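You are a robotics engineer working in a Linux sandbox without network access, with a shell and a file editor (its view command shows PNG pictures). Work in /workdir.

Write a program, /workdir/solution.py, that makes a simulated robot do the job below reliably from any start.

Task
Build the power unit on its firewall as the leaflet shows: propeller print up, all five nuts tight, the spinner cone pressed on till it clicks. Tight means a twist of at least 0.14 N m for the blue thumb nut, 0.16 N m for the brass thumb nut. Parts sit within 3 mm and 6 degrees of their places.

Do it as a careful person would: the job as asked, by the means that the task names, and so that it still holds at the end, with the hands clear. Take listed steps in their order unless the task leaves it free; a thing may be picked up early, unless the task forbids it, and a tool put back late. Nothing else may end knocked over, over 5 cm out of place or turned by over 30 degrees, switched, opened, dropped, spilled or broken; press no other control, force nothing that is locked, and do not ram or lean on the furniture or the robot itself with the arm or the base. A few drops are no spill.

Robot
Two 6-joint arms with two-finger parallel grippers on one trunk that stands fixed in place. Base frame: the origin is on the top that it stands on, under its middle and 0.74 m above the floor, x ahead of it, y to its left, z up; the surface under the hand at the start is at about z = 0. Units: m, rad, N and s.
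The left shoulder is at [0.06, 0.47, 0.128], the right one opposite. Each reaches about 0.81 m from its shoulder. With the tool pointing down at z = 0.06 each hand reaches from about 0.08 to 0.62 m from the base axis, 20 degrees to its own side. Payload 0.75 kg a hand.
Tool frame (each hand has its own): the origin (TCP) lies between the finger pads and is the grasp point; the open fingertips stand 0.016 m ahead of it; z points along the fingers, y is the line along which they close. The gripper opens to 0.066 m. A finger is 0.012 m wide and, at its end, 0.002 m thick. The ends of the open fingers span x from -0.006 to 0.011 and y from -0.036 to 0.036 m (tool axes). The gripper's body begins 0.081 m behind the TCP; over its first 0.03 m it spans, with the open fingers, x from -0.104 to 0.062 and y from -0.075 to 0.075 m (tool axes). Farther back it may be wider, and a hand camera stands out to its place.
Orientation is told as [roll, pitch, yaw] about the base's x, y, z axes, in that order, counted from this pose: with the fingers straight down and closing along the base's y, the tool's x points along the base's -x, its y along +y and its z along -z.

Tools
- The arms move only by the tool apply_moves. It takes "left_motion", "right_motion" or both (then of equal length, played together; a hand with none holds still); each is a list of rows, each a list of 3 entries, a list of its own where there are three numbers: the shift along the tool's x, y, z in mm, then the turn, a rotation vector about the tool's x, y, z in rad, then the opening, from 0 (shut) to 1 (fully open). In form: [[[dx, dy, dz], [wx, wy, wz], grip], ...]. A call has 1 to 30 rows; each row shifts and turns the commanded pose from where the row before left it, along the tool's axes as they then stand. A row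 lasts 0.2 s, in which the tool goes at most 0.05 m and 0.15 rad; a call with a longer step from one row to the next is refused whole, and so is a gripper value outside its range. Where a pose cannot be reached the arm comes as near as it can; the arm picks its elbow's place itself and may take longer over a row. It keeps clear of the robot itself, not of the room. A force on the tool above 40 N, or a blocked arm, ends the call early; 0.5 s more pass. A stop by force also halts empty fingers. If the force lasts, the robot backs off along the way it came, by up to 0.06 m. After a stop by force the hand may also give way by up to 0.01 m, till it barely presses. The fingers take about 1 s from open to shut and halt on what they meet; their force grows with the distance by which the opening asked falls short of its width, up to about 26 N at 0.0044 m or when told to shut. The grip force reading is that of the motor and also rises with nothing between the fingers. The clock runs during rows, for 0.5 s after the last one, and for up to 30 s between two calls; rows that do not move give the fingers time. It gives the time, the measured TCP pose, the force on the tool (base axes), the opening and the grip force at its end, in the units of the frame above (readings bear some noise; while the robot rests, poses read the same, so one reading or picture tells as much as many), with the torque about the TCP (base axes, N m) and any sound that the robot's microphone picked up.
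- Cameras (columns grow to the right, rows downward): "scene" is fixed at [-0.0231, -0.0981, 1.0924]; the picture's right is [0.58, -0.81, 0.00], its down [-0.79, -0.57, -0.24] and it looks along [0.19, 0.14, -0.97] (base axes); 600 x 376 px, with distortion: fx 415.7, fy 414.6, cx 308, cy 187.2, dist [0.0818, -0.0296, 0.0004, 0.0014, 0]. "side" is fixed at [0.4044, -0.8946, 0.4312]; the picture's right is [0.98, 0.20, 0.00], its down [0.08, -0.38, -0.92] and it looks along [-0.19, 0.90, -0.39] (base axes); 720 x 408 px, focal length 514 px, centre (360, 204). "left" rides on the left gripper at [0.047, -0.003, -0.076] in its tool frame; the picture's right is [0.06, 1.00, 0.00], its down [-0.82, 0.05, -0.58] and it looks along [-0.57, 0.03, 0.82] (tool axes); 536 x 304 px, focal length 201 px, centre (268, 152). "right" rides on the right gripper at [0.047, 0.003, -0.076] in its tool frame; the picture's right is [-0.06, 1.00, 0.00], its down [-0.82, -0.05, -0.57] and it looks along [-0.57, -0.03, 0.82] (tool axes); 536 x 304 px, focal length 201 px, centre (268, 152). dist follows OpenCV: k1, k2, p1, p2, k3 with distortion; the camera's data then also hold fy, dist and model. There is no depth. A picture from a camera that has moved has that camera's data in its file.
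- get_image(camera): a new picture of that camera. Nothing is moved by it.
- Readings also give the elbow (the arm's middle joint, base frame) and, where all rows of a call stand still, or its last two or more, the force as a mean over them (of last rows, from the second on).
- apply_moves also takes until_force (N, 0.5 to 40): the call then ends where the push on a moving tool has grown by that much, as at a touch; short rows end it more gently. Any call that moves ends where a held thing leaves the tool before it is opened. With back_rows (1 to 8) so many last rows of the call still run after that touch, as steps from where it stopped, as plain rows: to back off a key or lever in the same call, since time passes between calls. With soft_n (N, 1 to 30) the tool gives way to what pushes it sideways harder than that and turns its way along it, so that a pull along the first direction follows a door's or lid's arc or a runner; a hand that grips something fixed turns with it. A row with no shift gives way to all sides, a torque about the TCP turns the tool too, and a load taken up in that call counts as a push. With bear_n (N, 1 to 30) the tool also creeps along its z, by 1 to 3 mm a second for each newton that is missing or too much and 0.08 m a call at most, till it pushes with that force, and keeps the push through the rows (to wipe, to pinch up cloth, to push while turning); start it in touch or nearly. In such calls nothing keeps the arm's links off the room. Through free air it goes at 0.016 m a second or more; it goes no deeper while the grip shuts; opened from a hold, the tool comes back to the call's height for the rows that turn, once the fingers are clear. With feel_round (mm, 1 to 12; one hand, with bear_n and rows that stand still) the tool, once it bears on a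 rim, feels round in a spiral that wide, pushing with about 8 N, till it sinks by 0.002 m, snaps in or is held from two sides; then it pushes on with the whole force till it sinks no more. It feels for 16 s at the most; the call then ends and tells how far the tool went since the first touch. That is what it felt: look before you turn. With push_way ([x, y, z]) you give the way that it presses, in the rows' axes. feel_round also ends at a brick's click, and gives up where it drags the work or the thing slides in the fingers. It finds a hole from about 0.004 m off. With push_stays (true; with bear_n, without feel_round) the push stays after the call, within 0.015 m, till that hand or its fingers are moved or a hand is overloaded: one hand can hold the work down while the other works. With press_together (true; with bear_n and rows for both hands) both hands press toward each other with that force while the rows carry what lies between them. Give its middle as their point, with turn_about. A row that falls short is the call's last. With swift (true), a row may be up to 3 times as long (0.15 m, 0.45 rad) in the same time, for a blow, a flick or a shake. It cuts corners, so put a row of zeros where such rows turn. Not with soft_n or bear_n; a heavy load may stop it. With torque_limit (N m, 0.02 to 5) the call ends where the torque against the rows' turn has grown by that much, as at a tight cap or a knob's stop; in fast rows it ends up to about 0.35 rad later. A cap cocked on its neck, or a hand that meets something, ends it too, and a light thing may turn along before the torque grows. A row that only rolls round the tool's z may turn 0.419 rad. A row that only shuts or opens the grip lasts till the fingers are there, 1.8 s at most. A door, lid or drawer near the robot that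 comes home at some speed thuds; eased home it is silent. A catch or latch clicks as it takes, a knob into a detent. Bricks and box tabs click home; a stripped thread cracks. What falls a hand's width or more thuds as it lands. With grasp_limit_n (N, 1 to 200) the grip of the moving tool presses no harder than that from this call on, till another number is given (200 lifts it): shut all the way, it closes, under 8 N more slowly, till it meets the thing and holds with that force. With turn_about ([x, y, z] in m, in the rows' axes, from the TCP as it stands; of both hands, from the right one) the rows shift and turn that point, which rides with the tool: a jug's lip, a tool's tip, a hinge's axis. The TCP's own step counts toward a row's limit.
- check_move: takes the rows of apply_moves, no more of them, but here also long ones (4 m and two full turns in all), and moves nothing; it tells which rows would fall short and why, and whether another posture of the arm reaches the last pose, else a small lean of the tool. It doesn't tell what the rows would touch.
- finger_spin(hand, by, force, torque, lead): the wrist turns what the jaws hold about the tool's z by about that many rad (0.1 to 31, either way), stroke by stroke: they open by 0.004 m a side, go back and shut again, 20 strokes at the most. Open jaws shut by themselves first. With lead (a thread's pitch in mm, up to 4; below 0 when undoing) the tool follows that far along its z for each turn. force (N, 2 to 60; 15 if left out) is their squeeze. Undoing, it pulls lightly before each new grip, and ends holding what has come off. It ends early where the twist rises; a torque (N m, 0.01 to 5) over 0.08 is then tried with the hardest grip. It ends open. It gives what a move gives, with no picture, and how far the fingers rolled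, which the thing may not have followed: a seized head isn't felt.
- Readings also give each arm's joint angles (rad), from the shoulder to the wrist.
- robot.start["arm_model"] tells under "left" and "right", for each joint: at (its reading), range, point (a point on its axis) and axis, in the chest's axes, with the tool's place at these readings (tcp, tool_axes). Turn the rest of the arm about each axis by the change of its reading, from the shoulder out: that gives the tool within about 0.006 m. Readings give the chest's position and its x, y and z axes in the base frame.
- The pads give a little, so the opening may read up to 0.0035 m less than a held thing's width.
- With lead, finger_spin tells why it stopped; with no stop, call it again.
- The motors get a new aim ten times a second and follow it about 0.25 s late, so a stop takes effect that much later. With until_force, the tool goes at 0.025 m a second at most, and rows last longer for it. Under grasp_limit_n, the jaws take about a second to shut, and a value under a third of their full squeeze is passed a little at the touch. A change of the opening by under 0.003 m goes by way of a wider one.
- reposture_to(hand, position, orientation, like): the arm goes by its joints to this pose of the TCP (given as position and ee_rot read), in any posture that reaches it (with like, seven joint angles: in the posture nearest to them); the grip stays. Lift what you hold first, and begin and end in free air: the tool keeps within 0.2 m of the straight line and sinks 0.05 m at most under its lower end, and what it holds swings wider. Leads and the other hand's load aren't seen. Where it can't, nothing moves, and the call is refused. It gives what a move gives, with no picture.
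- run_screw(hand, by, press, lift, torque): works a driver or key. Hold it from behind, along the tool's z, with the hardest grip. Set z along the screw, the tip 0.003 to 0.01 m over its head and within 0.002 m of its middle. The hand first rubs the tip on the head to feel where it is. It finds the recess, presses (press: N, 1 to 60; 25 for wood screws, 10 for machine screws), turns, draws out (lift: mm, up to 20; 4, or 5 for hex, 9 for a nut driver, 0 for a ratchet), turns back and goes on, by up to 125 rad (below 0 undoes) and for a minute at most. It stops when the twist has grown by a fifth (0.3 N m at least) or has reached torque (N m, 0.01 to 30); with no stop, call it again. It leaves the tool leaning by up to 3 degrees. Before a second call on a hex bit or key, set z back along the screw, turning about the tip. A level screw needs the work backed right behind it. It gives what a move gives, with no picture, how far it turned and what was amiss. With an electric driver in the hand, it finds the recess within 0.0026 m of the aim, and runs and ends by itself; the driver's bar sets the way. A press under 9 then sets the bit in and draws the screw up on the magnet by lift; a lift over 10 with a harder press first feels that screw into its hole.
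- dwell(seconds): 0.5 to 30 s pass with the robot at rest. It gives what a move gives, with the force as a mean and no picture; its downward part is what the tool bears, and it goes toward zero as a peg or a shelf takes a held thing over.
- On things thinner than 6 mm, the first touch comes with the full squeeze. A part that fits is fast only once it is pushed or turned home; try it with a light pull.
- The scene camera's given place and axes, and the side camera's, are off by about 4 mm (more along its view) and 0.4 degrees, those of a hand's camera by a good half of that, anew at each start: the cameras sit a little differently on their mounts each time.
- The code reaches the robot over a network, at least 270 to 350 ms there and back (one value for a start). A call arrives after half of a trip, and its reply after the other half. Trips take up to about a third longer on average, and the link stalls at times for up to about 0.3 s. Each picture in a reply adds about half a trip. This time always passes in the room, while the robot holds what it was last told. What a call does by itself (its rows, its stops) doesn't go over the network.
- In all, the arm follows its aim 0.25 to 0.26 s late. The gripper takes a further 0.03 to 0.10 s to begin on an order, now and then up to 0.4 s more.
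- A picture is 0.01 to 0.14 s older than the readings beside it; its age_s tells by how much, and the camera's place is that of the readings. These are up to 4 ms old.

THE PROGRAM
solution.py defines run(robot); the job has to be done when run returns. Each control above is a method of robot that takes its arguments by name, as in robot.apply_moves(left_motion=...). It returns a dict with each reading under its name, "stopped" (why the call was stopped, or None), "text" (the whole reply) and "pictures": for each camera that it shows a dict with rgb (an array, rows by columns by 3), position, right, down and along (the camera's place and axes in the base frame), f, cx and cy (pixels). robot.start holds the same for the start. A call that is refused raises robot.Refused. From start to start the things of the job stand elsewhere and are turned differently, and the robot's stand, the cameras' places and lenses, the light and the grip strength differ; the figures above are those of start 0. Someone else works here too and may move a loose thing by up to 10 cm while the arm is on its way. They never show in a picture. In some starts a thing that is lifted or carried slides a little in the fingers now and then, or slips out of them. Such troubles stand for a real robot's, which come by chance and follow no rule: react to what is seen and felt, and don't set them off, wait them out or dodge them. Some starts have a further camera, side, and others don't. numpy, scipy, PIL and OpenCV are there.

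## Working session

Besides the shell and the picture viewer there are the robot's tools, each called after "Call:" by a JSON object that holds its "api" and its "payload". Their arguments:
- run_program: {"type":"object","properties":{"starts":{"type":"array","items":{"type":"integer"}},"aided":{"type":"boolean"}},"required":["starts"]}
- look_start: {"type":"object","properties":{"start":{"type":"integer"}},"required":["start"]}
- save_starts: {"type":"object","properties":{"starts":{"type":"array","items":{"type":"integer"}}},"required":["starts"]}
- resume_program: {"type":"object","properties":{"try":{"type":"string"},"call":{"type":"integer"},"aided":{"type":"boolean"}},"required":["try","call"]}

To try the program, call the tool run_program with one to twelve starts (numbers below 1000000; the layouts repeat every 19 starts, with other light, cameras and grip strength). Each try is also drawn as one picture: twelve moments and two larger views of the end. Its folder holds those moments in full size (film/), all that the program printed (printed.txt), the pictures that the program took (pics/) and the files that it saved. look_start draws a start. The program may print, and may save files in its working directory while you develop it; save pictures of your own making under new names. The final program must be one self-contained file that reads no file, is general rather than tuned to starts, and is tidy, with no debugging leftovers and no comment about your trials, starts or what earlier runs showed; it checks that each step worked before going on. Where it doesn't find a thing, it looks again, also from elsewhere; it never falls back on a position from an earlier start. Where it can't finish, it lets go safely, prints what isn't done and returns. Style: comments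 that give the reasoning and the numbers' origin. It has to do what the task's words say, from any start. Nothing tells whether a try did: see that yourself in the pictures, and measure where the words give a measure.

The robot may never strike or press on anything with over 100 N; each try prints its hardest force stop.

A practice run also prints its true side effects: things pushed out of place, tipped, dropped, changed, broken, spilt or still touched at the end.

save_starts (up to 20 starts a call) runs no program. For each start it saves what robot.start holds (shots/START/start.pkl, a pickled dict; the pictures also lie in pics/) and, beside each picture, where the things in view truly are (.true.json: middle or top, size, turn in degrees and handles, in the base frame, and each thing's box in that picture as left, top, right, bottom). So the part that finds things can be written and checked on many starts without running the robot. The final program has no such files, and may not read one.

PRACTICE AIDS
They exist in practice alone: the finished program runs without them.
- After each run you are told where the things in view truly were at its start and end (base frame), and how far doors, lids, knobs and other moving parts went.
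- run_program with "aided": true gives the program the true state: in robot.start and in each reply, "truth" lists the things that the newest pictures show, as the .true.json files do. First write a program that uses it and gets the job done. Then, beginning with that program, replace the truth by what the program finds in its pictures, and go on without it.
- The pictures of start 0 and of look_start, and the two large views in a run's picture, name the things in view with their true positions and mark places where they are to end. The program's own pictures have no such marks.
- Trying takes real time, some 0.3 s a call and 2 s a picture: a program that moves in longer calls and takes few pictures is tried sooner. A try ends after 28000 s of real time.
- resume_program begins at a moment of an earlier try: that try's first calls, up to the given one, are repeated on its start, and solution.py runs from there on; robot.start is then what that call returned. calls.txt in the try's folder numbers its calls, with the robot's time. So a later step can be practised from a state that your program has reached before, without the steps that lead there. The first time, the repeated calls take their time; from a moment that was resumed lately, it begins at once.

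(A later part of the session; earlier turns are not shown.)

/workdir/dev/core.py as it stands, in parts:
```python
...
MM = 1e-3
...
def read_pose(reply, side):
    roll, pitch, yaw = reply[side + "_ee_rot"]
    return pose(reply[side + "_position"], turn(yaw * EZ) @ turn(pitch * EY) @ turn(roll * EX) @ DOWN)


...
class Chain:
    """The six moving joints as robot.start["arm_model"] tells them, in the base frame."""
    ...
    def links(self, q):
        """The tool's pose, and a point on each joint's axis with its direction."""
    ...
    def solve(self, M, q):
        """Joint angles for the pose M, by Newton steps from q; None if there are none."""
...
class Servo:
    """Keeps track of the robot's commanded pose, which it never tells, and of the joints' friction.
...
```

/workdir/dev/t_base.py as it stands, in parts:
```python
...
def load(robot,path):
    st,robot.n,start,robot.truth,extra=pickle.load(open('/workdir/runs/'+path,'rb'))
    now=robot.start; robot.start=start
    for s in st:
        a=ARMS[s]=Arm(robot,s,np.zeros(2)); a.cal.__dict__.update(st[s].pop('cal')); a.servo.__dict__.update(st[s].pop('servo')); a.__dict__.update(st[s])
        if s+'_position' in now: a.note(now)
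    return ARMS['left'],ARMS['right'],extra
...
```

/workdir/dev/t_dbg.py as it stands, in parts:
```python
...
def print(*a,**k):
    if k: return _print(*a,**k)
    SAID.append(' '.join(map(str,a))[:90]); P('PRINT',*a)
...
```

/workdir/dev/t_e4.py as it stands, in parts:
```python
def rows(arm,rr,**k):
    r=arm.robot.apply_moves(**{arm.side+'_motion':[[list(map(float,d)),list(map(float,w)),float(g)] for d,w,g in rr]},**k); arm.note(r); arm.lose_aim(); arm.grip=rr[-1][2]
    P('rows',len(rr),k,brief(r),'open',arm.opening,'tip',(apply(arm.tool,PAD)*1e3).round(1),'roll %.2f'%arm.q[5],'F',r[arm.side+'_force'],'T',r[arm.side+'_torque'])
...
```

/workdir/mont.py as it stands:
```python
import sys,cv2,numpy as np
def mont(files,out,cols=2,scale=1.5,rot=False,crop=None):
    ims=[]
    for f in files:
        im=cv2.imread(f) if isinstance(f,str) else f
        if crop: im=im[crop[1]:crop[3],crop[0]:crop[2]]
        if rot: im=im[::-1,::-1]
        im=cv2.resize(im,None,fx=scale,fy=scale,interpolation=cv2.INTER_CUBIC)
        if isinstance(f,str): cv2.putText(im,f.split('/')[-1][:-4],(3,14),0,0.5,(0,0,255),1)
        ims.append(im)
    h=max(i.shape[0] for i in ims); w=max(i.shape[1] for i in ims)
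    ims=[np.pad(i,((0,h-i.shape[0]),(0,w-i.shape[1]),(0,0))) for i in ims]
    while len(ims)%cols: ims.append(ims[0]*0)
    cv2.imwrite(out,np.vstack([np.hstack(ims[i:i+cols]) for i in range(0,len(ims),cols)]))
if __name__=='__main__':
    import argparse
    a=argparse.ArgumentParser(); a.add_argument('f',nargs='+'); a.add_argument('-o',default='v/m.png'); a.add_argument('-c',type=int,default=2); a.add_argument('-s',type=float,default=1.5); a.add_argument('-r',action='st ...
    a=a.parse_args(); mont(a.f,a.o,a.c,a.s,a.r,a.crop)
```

```bash
cd /workdir && cat > dev/f1.py <<'EOF'
import sys,re,glob
for d in sorted(glob.glob('runs/%s_start*'%sys.argv[1])):
    cur=None; print('==',d)
    for l in open(d+'/out.txt'):
        if 'SCREW' in l or 'STEP' in l or 'END' in l:
            if cur: print(cur)
            cur=(l.split()[0]+' '+l.split('nut')[1].strip()+' ') if 'SCREW' in l else None
        elif cur:
            m=re.search(r'roll (\S+) (\w+) at (\S+) tw (\S+) tip \[(\S+), (\S+), (\S+)\]',l)
            if m:
                a=float(m[1]); lat=(float(m[5])**2+float(m[6])**2)**.5
                if a>0.1: cur+=' %s(%.0f,%.0f)'%('' if m[2]=='True' else '!',lat,float(m[7]))
                else: cur+=' t%.0f'%(100*float(m[4]))
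            if 'left the tool' in l and '>>' in l: cur+=' LEFT'
            if 'PRINT' in l: cur+=' <'+l.split('PRINT')[1][:22].strip()+'>'
EOF
python3 dev/f1.py 015 | cut -c1-230
```

```text
== runs/015_start76
340 [-37.2, -37.2, 68.0]  (1,1) (1,0) (0,-0) (1,-0) (1,-1) (1,-2) !(3,-2) t19 t22 t22 t23 t19 t21 t22 t26
401 [37.2, -37.2, 68.0]  (4,5) (2,2) (1,2) (1,2) (1,1) (2,1) !(1,-0) t1 t13 t4 LEFT <right arm: stopped in>
452 [37.2, -37.2, 63.1]  !(1,2) (1,1) t17 t15 t20 t14 t13 t12 t15 t19 LEFT !(14,2) t21 t24 t26 t30
488 [37.2, 37.2, 68.0]  (3,-4) (1,-3) (1,-3) (1,-4) (1,-4) (1,-3) (0,-3) !(2,-2) (1,-2) t14 t14 t20 t18 t18 t21 t14 t20 (0,-1) !(7,0) (6,-2) t13 t13 t21 t20 t19 t19 t22 t11 !(16,-4) t23 t29
577 [-37.2, 37.2, 68.0]  (1,1) (0,1) (0,0) (1,-2) (1,-2) (2,-2) !(3,-2) t14 t21 t28 <a blue nut is stiff b>
630 [-37.2, 37.2, 65.6]  !(1,0) (1,0) t10 t18 t26 t25 t28 <a blue nut is stiff b>
654 [-37.2, 37.2, 65.5]  !(1,-1) (0,-1) t13 t17 t19 t26 t17 t13 t21 t19
801 [0.0, 0.0, 129.0]  (2,2) (1,-1) (1,-2) (2,-1) (1,-1) (1,-3) !(2,-7) t18 t20 t25 t28
== runs/015_start77
288 [37.2, -37.2, 68.0]  (2,4) (0,0) (1,-4) (1,1) <the fingers don't hol>
321 [37.2, -37.2, 65.2]  (1,3) (1,-0) (1,-5) !(1,-6) (2,-3) t16 t16 t17 t2 t9 t14 t17 t16 LEFT !(16,2) <the fingers don't hol>
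366 [37.2, -37.2, 63.0]  !(5,-1) !(17,-6) <the fingers don't hol>
386 [37.2, -37.2, 63.0]  LEFT !(7,6) (2,12) <the fingers don't hol> <Stopped: a blue nut c> <Not done: blue nut, b>
== runs/015_start80
== runs/015_start81
350 [-37.2, -37.2, 68.0]  (1,0) (1,1) (1,0) (1,0) (1,-1) (1,-1) !(1,-2) t21 t23 t16 t13 t14 t10 t7 t18
407 [37.2, -37.2, 68.0]  (1,-0) (1,-0) (0,0) (1,-1) (0,-2) (0,-2) !(2,-3) t23 t25 t24 t17 t17 t13 t6 t18
464 [-37.2, 37.2, 68.0]  (0,-0) (1,-1) (1,-1) (1,-1) (1,-1) (1,-2) !(0,-3) t5 t8 LEFT <right arm: stopped in>
516 [-37.2, 37.2, 63.1]  <the fingers don't hol>
528 [-37.2, 37.2, 63.1]  <the fingers don't hol>
539 [-37.2, 37.2, 63.1]  !(0,-2) (0,-2) t16 t20 t21 t16 t20 t15 t23 t20
566 [37.2, 37.2, 67.5]  (2,3) (2,2) (2,0) (1,0) (2,-1) (1,-2) !(1,-3) t24 t24 t7 t3 t8 LEFT <right arm: stopped in>
618 [37.2, 37.2, 63.0]  !(1,-3) (0,-2) t18 t20 t26 t21 t11 t11 t19 t22
741 [0.0, 0.0, 128.8]  (0,-1) (0,-2) (0,0) (0,-1) (0,-4) (0,-6) !(9,-6) t21 t21 t18 t27 t32
== runs/015_start82
357 [-37.2, -37.2, 68.0]  (1,0) (1,-0) (1,-1) (1,-2) (1,-3) (1,-4) !(3,-4) t14 t19 t20 t17 t16 t11 t14 t20 LEFT !(13,-4) t13 t15 t12 t13 t20 t20 t21 t18 LEFT !(11,-3) <the fingers don't hol>
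430 [-37.2, -37.2, 63.0]  <the fingers don't hol>
442 [-37.2, -37.2, 63.0]  <the fingers don't hol>
453 [-37.2, -37.2, 63.0]  <the fingers don't hol> <Stopped: a blue nut c> <Not done: blue nut, b>
== runs/015_start85
335 [-37.2, -37.2, 68.0]  (1,0) (1,0) (1,-1) (1,-1) (1,-2) (1,-2) !(1,-2) t12 t17 t20 t22 t18 t16 t23 t22
393 [37.2, -37.2, 67.1]  (1,3) (1,1) (1,1) (2,1) (1,0) (1,-0) !(1,-0) t10 t3 t0 t4 t4 t5 t10 t9 !(4,0) <the fingers don't hol>
453 [37.2, -37.2, 63.0]  <the fingers don't hol>
465 [37.2, -37.2, 63.0]  !(2,-0) (2,3) t18 t14 t15 t19 t22 t26 t26 t23 <a blue nut is stiff b>
492 [37.2, -37.2, 66.7]  !(2,0) (1,-1) t24 t29 <a blue nut is stiff b> <Stopped: a blue nut c> <Not done: blue nut, b>
== runs/015_start86
323 [37.2, -37.2, 68.0]  (0,5) (2,4) (1,3) (1,-0) (0,-1) (1,1) !(2,-0) t15 t17 t24 t24 t22 t21 t21 t20
380 [-37.2, -37.2, 68.0]  (1,2) (1,-0) (1,-2) (1,-2) (1,-3) (1,-3) !(1,-4) t16 t14 t15 t21 t17 t24 t24 t24
438 [37.2, 37.2, 68.0]  (1,2) (1,2) (0,-0) (0,-0) (0,-2) (0,-2) !(0,-3) t14 t21 t23 t23 t23 t22 t20 t19
499 [-37.2, 37.2, 68.0]  (0,1) (0,1) (1,0) (1,-0) (0,-1) (1,-2) !(0,-2) t18 t22 t23 t23 t24 t21 t20 t15
651 [0.0, 0.0, 129.0]  (0,-0) (1,-1) (0,-2) (1,-5) (0,-5) (1,-6) !(1,-7) t26 t24 t23 t32
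== runs/015_start88
450 [-37.2, -37.2, 68.0]  (1,0) (1,0) (1,-0) (1,-0) (1,-1) (1,-1) !(2,-2) t22 t27 t26 t18 t21 t19 t14 t14
508 [37.2, -37.2, 67.5]  (0,-0) (0,-0) (1,-2) (0,-1) (0,-2) (0,-2) !(2,-3) t13 t15 t21 t11 t9 t1 t7 t12 !(3,0) t20 t13 t14 t22 t30
575 [-37.2, 37.2, 68.0]  (1,4) (0,3) (1,3) (0,2) (1,2) (1,0) (1,-0) LEFT !(4,2) (5,2) <the fingers don't hol>
626 [-37.2, 37.2, 63.0]  !(3,-0) (2,-0) t24 t25 t28
653 [37.2, 37.2, 68.0]  (2,-3) (2,-3) (2,2) (3,0) (2,0) (2,-3) !(2,-4) t13 LEFT <right arm: stopped in>
701 [37.2, 37.2, 63.0]  !(4,2) (3,-2) t10 t12 t20 t21 t31
848 [0.0, 0.0, 126.7]  (3,0) (1,-0) (0,-2) (1,-3) (1,-4) (1,-5) !(0,-5) t33
== runs/015_start89
394 [37.2, -37.2, 68.0]  (0,1) (1,3) (1,1) (0,-1) (0,-2) (1,0) (1,0) !(0,-2) t15 t20 t18 t20 t23 t13 t15 t12
456 [-37.2, -37.2, 68.0]  LEFT !(1,7) <the fingers don't hol>
472 [-37.2, -37.2, 67.4]  (1,0) (1,1) (1,0) (0,-1) (1,-2) (1,-1) LEFT !(11,-2) t10 t12 t4 t4 t9 t10 LEFT <left arm: stopped in>
526 [-37.2, -37.2, 63.0]  <the fingers don't hol>
537 [-37.2, -37.2, 63.0]  !(3,-2) (2,-2) t15 t0 t6 t14 t11 t18 t21 t18 !(9,-2) t16 t18 t17 t17 t12 t14 t22 t18 (4,5) LEFT !(10,7) (13,4) <the fingers don't hol> <Stopped: a blue nut c> <Not done: blue nut, b>
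== runs/015_start90
303 [-37.2, -37.2, 68.0]  (0,-0) (0,-1) (0,-1) (0,-2) (0,-2) (0,-3) !(0,-3) t18 t19 t12 t9 t12 t15 t17 t22 (4,-3) !(1,-3) (1,-3) t18 t20 t27
374 [37.2, -37.2, 68.0]  (1,2) (1,1) (1,-1) (0,-1) (0,-0) (0,-2) (1,-2) !(0,-2) t15 t9 t12 t16 t22 t17 t25 t22
439 [37.2, 37.2, 68.0]  (0,1) (0,-1) (1,-1) (0,-3) (2,-7) (1,-7) (0,-7) !(1,-3) t12 t16 t15 t16 t11 t13 t14 t19 (3,-3) !(3,0) (2,-2) t20 t17 t12 t19 t30
519 [-37.2, 37.2, 68.0]  (0,1) (1,0) (1,-0) (0,-1) (1,-1) (1,-1) !(1,-2) t18 t27 t26 t26 t25 t17 t15 t13
672 [0.0, 0.0, 129.0]  (1,-2) (1,-5) (1,-5) (1,-5) (1,-4) (1,-6) !(1,-6) t10 t10 t12 t8 t11 t5 t6 t7 (1,4) LEFT <right arm: stopped in>
728 [0.0, 0.0, 121.0]  !(1,-2) (2,6) t5 t11 t15 t11 t10 t7 t1 t0 (1,8) <the fingers don't hol>
757 [0.0, 0.0, 121.0]  !(1,7) (1,7) <the fingers don't hol>
773 [0.0, 0.0, 121.0]  !(1,2) (1,6) <the fingers don't hol> <Stopped: a brass nut> LEFT <Stopped: right arm: s> <Not done: brass nut,>
== runs/015_start91
318 [37.2, -37.2, 67.9]  (1,-2) (0,0) (0,-0) (1,-1) (1,-0) (1,-1) !(0,-1) t28
371 [-37.2, -37.2, 68.0]  (1,4) (1,3) (1,3) (2,2) (2,2) (1,0) !(2,0) t1 t1 t16 LEFT <left arm: stopped in>
422 [-37.2, -37.2, 63.1]  !(1,-4) (1,-2) t19 t19 t23 t28
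448 [37.2, 37.2, 68.0]  (1,0) (1,0) (1,0) (0,0) (1,-0) (0,-2) !(1,-2) t20 t17 t21 t16 t23 t27 t21 t27
506 [-37.2, 37.2, 68.0]  (0,2) (1,1) (0,1) (1,1) (1,0) (1,-1) (1,-1) !(1,-1) (2,-1) t24 t29
== runs/015_start92
390 [-37.2, -37.2, 68.0]  (0,-1) (0,-1) (1,-2) (1,-2) (1,-2) (1,-3) !(1,-1) t17 t14 t16 t13 t19 t22 t24 t17
448 [37.2, -37.2, 68.0]  (1,2) (1,3) (2,3) (2,1) (1,1) (1,2) !(4,1) t17 t20 t25 t18 t16 t14 t12 t15
508 [37.2, 37.2, 68.0]  (0,2) (1,-0) (1,0) (0,-2) (0,0) (0,-3) !(0,-1) t16 t16 t19 t24 t24 t27 t23 t14
566 [-37.2, 37.2, 68.0]  (0,3) (1,2) (0,2) (1,1) (1,1) (1,-0) !(1,-1) t12 t15 t15 t13 t10 t12 t17 t29
723 [0.0, 0.0, 129.0]  (0,-4) (1,-1) (0,-2) (0,-2) (0,-4) (0,-7) !(0,-5) t26 t18 t13 t8 t10 t24 t36
```

```bash
cd /workdir && cat > dev/f2.py <<'EOF'
from lv import *
st,L=pickle.load(open('runs/%s/log.pkl'%sys.argv[1],'rb')); a,b=int(sys.argv[2]),int(sys.argv[3])
C=[l for l in L if l[0] not in('view','fit')]; p0=None
for n in range(a,b+1):
    name,k,o=C[n-1]
    if name!='apply_moves': print(n,name); continue
    side='left' if 'left_motion' in k else 'right'; rows=k[side+'_motion']; M=read_pose(o,side); ch=Chain(st,side)
    q=ch.solve(M,np.array(o[side+'_joint angles'])[Chain.MOVING]); p=M[:3,3]
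    if p0 is None: p0=p; q0=q; print(q)
    d=sum(np.array(r[0]) for r in rows); w=sum(np.array(r[1]) for r in rows); _,pts,ax=ch.links(q)
    F=np.array(o[side+'_force']); T=np.array(o[side+'_torque'])
    lead=-np.r_[(ax[:3]*np.cross(pts[4]-pts[:3],F)).sum(1),ax[3:]@T]/Servo.SPRING
    print(n,len(rows),'d',(M[:3,:3]@d).round(1),'w',w.round(3),'g%.2f'%rows[-1][2],'p',((p-p0)/MM).round(1),'dq',((q-q0)[:5]*1e3).round(0),'lead',(lead*1e3).round(0),'op %.4f gf %.1f'%(o[side+'_opening'],o[side+'_grasp_force']),'STOP' if o['stopped'] else '')
EOF
python3 dev/f2.py 015_start77 294 320; python3 dev/f2.py 015_start90 706 728
```

```text
[0.93 0.87 0.65 0.03 1.48 0.13]
294 2 d [ 1.1 -0.4 -4.6] w [0. 0. 0.] g0.48 p [0. 0. 0.] dq [0. 0. 0. 0. 0.] lead [  0. -27.   2.  -1.  -4.  -2.] op 0.0316 gf 0.0 
295 2 d [-0.2 -0.6  0.5] w [0. 0. 0.] g0.48 p [-0.4 -0.4  0.1] dq [ 0. -4.  7. -1. -3.] lead [  3. -26.   2.  -1.  -4.  -1.] op 0.0316 gf 0.1 
296 1 d [  0.1   0.6 -10. ] w [0.   0.02 0.  ] g0.48 p [-0.5 -0.6  1.3] dq [ 0. -5.  6.  0. -0.] lead [ 1. -6. -2.  0. -3. -2.] op 0.0316 gf 0.1 
297 1 d [0. 0. 0.] w [0. 0. 0.] g0.38 p [-0.4 -0.4  5. ] dq [-0. -7. -4.  1.  7.] lead [ 1. -6. -7.  0.  3.  1.] op 0.0246 gf 0.0 
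298 8 d [0. 0. 0.] w [ 0.    0.   -2.92] g0.38 p [0.5 1.6 6.2] dq [-0. -7. -6.  3. -2.] lead [ 4. -4.  3. -1. -4.  2.] op 0.0246 gf 0.1 
299 1 d [0. 0. 0.] w [0. 0. 0.] g0.00 p [0.  0.7 6.5] dq [-0. -8. -6.  3.  3.] lead [-1. 27.  1.  0.  3. -2.] op 0.0182 gf 32.8 
300 14 d [0. 0. 0.] w [0.  0.  5.6] g0.00 p [0.4 0.5 5.6] dq [ -1. -10.   2.   3.  -3.] lead [-1.  6. -0. -0.  2.  3.] op 0.0181 gf 33.0 
301 1 d [-0.1 -0.8 -0.5] w [-0.    0.   -0.01] g0.00 p [0.4 0.6 5.6] dq [-1. -9. -1.  4. -2.] lead [ 1.  1.  5.  1. -3. -1.] op 0.0181 gf 33.1 
302 1 d [0. 0. 0.] w [0. 0. 0.] g0.38 p [0.4 0.5 5.5] dq [-2. -9.  0.  5. -2.] lead [-2.  1.  3.  0.  1.  1.] op 0.0251 gf 0.2 
303 14 d [0. 0. 0.] w [ 0.    0.   -5.59] g0.38 p [ 0.3 -0.2  1.3] dq [-1. -8. 11.  2. -9.] lead [-0. -1.  6.  0. -3. -2.] op 0.0251 gf 0.0 
304 1 d [0. 0. 0.] w [0. 0. 0.] g0.00 p [0.  0.  1.3] dq [-1. -7. 10.  4. -8.] lead [  1. -13.  -1.   0.  -2.  -1.] op 0.0183 gf 33.2 
305 14 d [0. 0. 0.] w [0.  0.  5.6] g0.00 p [ 0.  -0.6  1.3] dq [ -2. -11.  18.   4. -13.] lead [-2. -9. -9.  0.  6.  4.] op 0.0182 gf 33.2 
306 1 d [ 0.  -0.3 -0.7] w [-0.    0.   -0.01] g0.00 p [ 0.1 -0.5  1.3] dq [ -2. -10.  16.   5. -11.] lead [-1.  4.  1. -0.  2. -0.] op 0.0182 gf 33.0 
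307 1 d [0. 0. 0.] w [0. 0. 0.] g0.38 p [ 0.1 -0.5  1.4] dq [ -2. -10.  16.   4. -11.] lead [ 3. -9.  0.  0. -0. -1.] op 0.0252 gf 0.1 
308 14 d [0. 0. 0.] w [ 0.    0.   -5.59] g0.38 p [-0.4 -1.7 -2.4] dq [ -1.  -9.  25.   1. -14.] lead [  3. -10.   0.   0.  -1.   1.] op 0.0252 gf 0.1 
309 1 d [0. 0. 0.] w [0. 0. 0.] g0.00 p [-0.7 -0.8 -2.3] dq [ -1. -10.  26.   3. -18.] lead [ -1. -20.  -1.   0.  -4.  -2.] op 0.0183 gf 32.9 
310 14 d [0. 0. 0.] w [0.  0.  5.6] g0.00 p [-0.4 -1.7 -3. ] dq [ -2.  -8.  24.   3. -14.] lead [-1. -7.  4.  0. -5.  0.] op 0.0183 gf 32.6 
311 1 d [ 0.2  0.3 -0.4] w [-0.    0.   -0.01] g0.00 p [-0.4 -1.7 -3. ] dq [ -2.  -8.  25.   2. -14.] lead [  3. -19.  -0.  -1.  -5.  -3.] op 0.0183 gf 32.9 
312 1 d [0. 0. 0.] w [0. 0. 0.] g0.38 p [-0.3 -1.5 -2.9] dq [ -2.  -9.  27.   3. -17.] lead [  2. -13.   1.   0.  -4.   1.] op 0.0253 gf 0.0 
313 14 d [0. 0. 0.] w [ 0.    0.   -5.59] g0.38 p [ 0.1 -0.7  1.7] dq [ -1. -13.  20.   1. -15.] lead [ 1. -1. -1.  0. -1.  1.] op 0.0253 gf 0.0 
314 1 d [0. 0. 0.] w [0. 0. 0.] g0.00 p [ 0.4 -0.5  2.4] dq [ -2. -11.  13.   2. -10.] lead [-0.  3.  0. -0. -1. -2.] op 0.0183 gf 33.1 
315 14 d [0. 0. 0.] w [0.   0.   5.61] g0.00 p [-0.2 -0.2  2. ] dq [ -1. -19.  30.   2. -24.] lead [-1.  4.  0. -0. -1.  4.] op 0.0182 gf 32.9 
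316 1 d [ 0.2 -0.2 -0.5] w [ 0.    0.   -0.02] g0.00 p [-0.1 -0.1  2. ] dq [ -1. -17.  26.   4. -21.] lead [ 2.  9.  9.  1. -4. -3.] op 0.0181 gf 33.1 
317 1 d [0. 0. 0.] w [0. 0. 0.] g0.38 p [-0.3 -0.7  6. ] dq [ -2. -22.  23.   6. -14.] lead [-3.  2. -6. -0.  4.  1.] op 0.0251 gf 0.2 
318 14 d [0. 0. 0.] w [ 0.    0.   -5.58] g0.38 p [ 0.5 -0.6  5.3] dq [ -2. -20.  22.   2. -17.] lead [ 1.  3.  3. -1. -3. -2.] op 0.0251 gf 0.0 
319 1 d [0. 0. 0.] w [0. 0. 0.] g0.00 p [ 2.5 -2.1  5.5] dq [ -5. -21.  22.  -1. -16.] lead [ 3.  0. -3.  1.  1. -1.] op 0.0000 gf 24.7 
320 1 d [0. 0. 0.] w [0. 0. 0.] g0.30 p [-0.3  0.1  5.5] dq [ -1. -22.  24.   3. -19.] lead [-0.  2. -3. -1.  3.  1.] op 0.0200 gf 0.0 
[ 0.96  0.79  0.62  0.01  1.7  -2.8 ]
706 1 d [0. 0. 0.] w [0. 0. 0.] g0.00 p [0. 0. 0.] dq [0. 0. 0. 0. 0.] lead [-3.  9. 10.  2. -6. -2.] op 0.0235 gf 32.9 
707 14 d [0. 0. 0.] w [0.   0.   5.61] g0.00 p [-0.1  0.1  0. ] dq [ 1.  5. -9. -0.  7.] lead [-2.  8. -2.  0.  4.  5.] op 0.0232 gf 32.9 
708 1 d [ 0.1  0.2 -0.8] w [-0.    0.   -0.01] g0.00 p [-0.1  0.1  0. ] dq [ 0.  3. -7.  1.  5.] lead [-2.  4. -4. -1.  4.  2.] op 0.0232 gf 32.8 
709 1 d [0. 0. 0.] w [0. 0. 0.] g0.45 p [-0.3 -0.7  0.9] dq [ -0.   5. -13.   0.  14.] lead [ 2.  9. -4. -0.  4.  1.] op 0.0304 gf 0.0 
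710 14 d [0. 0. 0.] w [ 0.    0.   -5.59] g0.45 p [ 0.4  0.  -1.3] dq [-0.  5. -4. -0.  3.] lead [ -2. -10.  -4.   0.   2.  -1.] op 0.0304 gf 0.0 
711 1 d [0. 0. 0.] w [0. 0. 0.] g0.00 p [ 0.3  0.  -1.1] dq [-0.  2.  0. -1. -1.] lead [-2. 13.  2. -1.  4.  1.] op 0.0235 gf 32.9 
712 14 d [0. 0. 0.] w [0.  0.  5.6] g0.00 p [-0.1  0.3 -1. ] dq [ 0.  3. -3.  0.  1.] lead [ 1. 21.  7. -1. -0. -8.] op 0.0230 gf 32.1 STOP
713 1 d [ 1.1 -0.2 14.5] w [-0.02  0.02  0.01] g0.00 p [-0.2  0.3 -1.1] dq [ 1.  2.  0.  0. -1.] lead [ -3. -42. -11.   0.  -2.  -5.] op 0.0230 gf 33.1 
714 1 d [0. 0. 0.] w [0. 0. 0.] g0.45 p [ 0.   0.3 -0.8] dq [-0.  3. -3.  2.  2.] lead [ -3. -22.  -5.   0.  -1.   1.] op 0.0301 gf 0.0 
715 8 d [0. 0. 0.] w [ 0.    0.   -3.19] g0.45 p [0.3 1.2 2.2] dq [ -0.   4. -14.   4.   6.] lead [ -0. -26.  -3.   0.   0.  -1.] op 0.0301 gf 0.2 
716 1 d [0. 0. 0.] w [0. 0. 0.] g0.00 p [-0.5  1.   2.6] dq [  1.   1. -11.   2.   7.] lead [ -5. -17.  -2.  -1.  -3.  -4.] op 0.0232 gf 32.6 
717 3 d [0. 0. 0.] w [0.   0.   0.06] g0.00 p [-0.7  1.   3.5] dq [  2.   2. -15.   1.  10.] lead [-2. -8. -1. -2. -5.  7.] op 0.0225 gf 33.0 
718 3 d [0. 0. 0.] w [0.   0.   0.06] g0.00 p [0.1 1.1 4.7] dq [  2.   3. -21.  -4.  12.] lead [  0. -40. -12.  -0.   2.   7.] op 0.0069 gf 32.9 
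719 3 d [0. 0. 0.] w [0.   0.   0.06] g0.00 p [0.2 1.  4.7] dq [  2.   1. -18.  -3.  10.] lead [ -1. -19.   1.  -0.  -4.   8.] op 0.0064 gf 33.3 
720 3 d [0. 0. 0.] w [0.   0.   0.06] g0.00 p [0.2 0.9 4.7] dq [  2.  -1. -15.  -4.   7.] lead [ -3. -39. -12.  -0.   3.   5.] op 0.0067 gf 33.0 
721 3 d [0. 0. 0.] w [0.   0.   0.06] g0.00 p [0.3 0.9 4.8] dq [  2.  -0. -15.  -4.   8.] lead [  2. -35. -11.  -0.   3.   7.] op 0.0067 gf 33.1 
722 3 d [0. 0. 0.] w [0.   0.   0.06] g0.00 p [0.3 0.8 4.8] dq [  1.   0. -16.  -2.   9.] lead [ -1. -21.   0.  -0.  -4.   3.] op 0.0067 gf 33.2 
723 3 d [0. 0. 0.] w [0.   0.   0.06] g0.00 p [0.3 0.8 4.8] dq [  2.  -0. -15.  -4.   8.] lead [ -3. -41. -13.  -0.   3.   4.] op 0.0067 gf 32.9 
724 3 d [0. 0. 0.] w [0.   0.   0.06] g0.00 p [0.3 0.7 4.9] dq [  1.   1. -18.  -3.  11.] lead [ -3. -28.  -5.  -0.  -3.   5.] op 0.0064 gf 33.2 
725 8 d [0. 0. 0.] w [0.   0.   3.23] g0.00 p [0.2 0.4 9.8] dq [ -1.  -7. -20.   4.  12.] lead [ -0. -10.  -7.  -1.   3.   0.] op 0.0000 gf 18.0 
726 1 d [ -0.4  -0.9 -15.5] w [ 0.01 -0.03  0.  ] g0.00 p [ 0.4 -0.4  9.6] dq [ -0.  -7. -18.  -1.  13.] lead [ 1. -3. -6. -1.  4.  3.] op 0.0000 gf 25.3 STOP
727 1 d [0. 0. 0.] w [0. 0. 0.] g0.30 p [ 0.1 -0.8  7.6] dq [ -1. -10.  -6.  -0.   7.] lead [ 1. -1.  5.  0. -3.  1.] op 0.0200 gf 0.1 
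728 5 d [0.6 0.7 7.2] w [ 0.01 -0.01 -0.  ] g0.30 p [ 1.   0.4 24.4] dq [  -1.   36. -151.    1.  103.] lead [-0. 10. -2. -0.  3. -1.] op 0.0200 gf 0.1 
```

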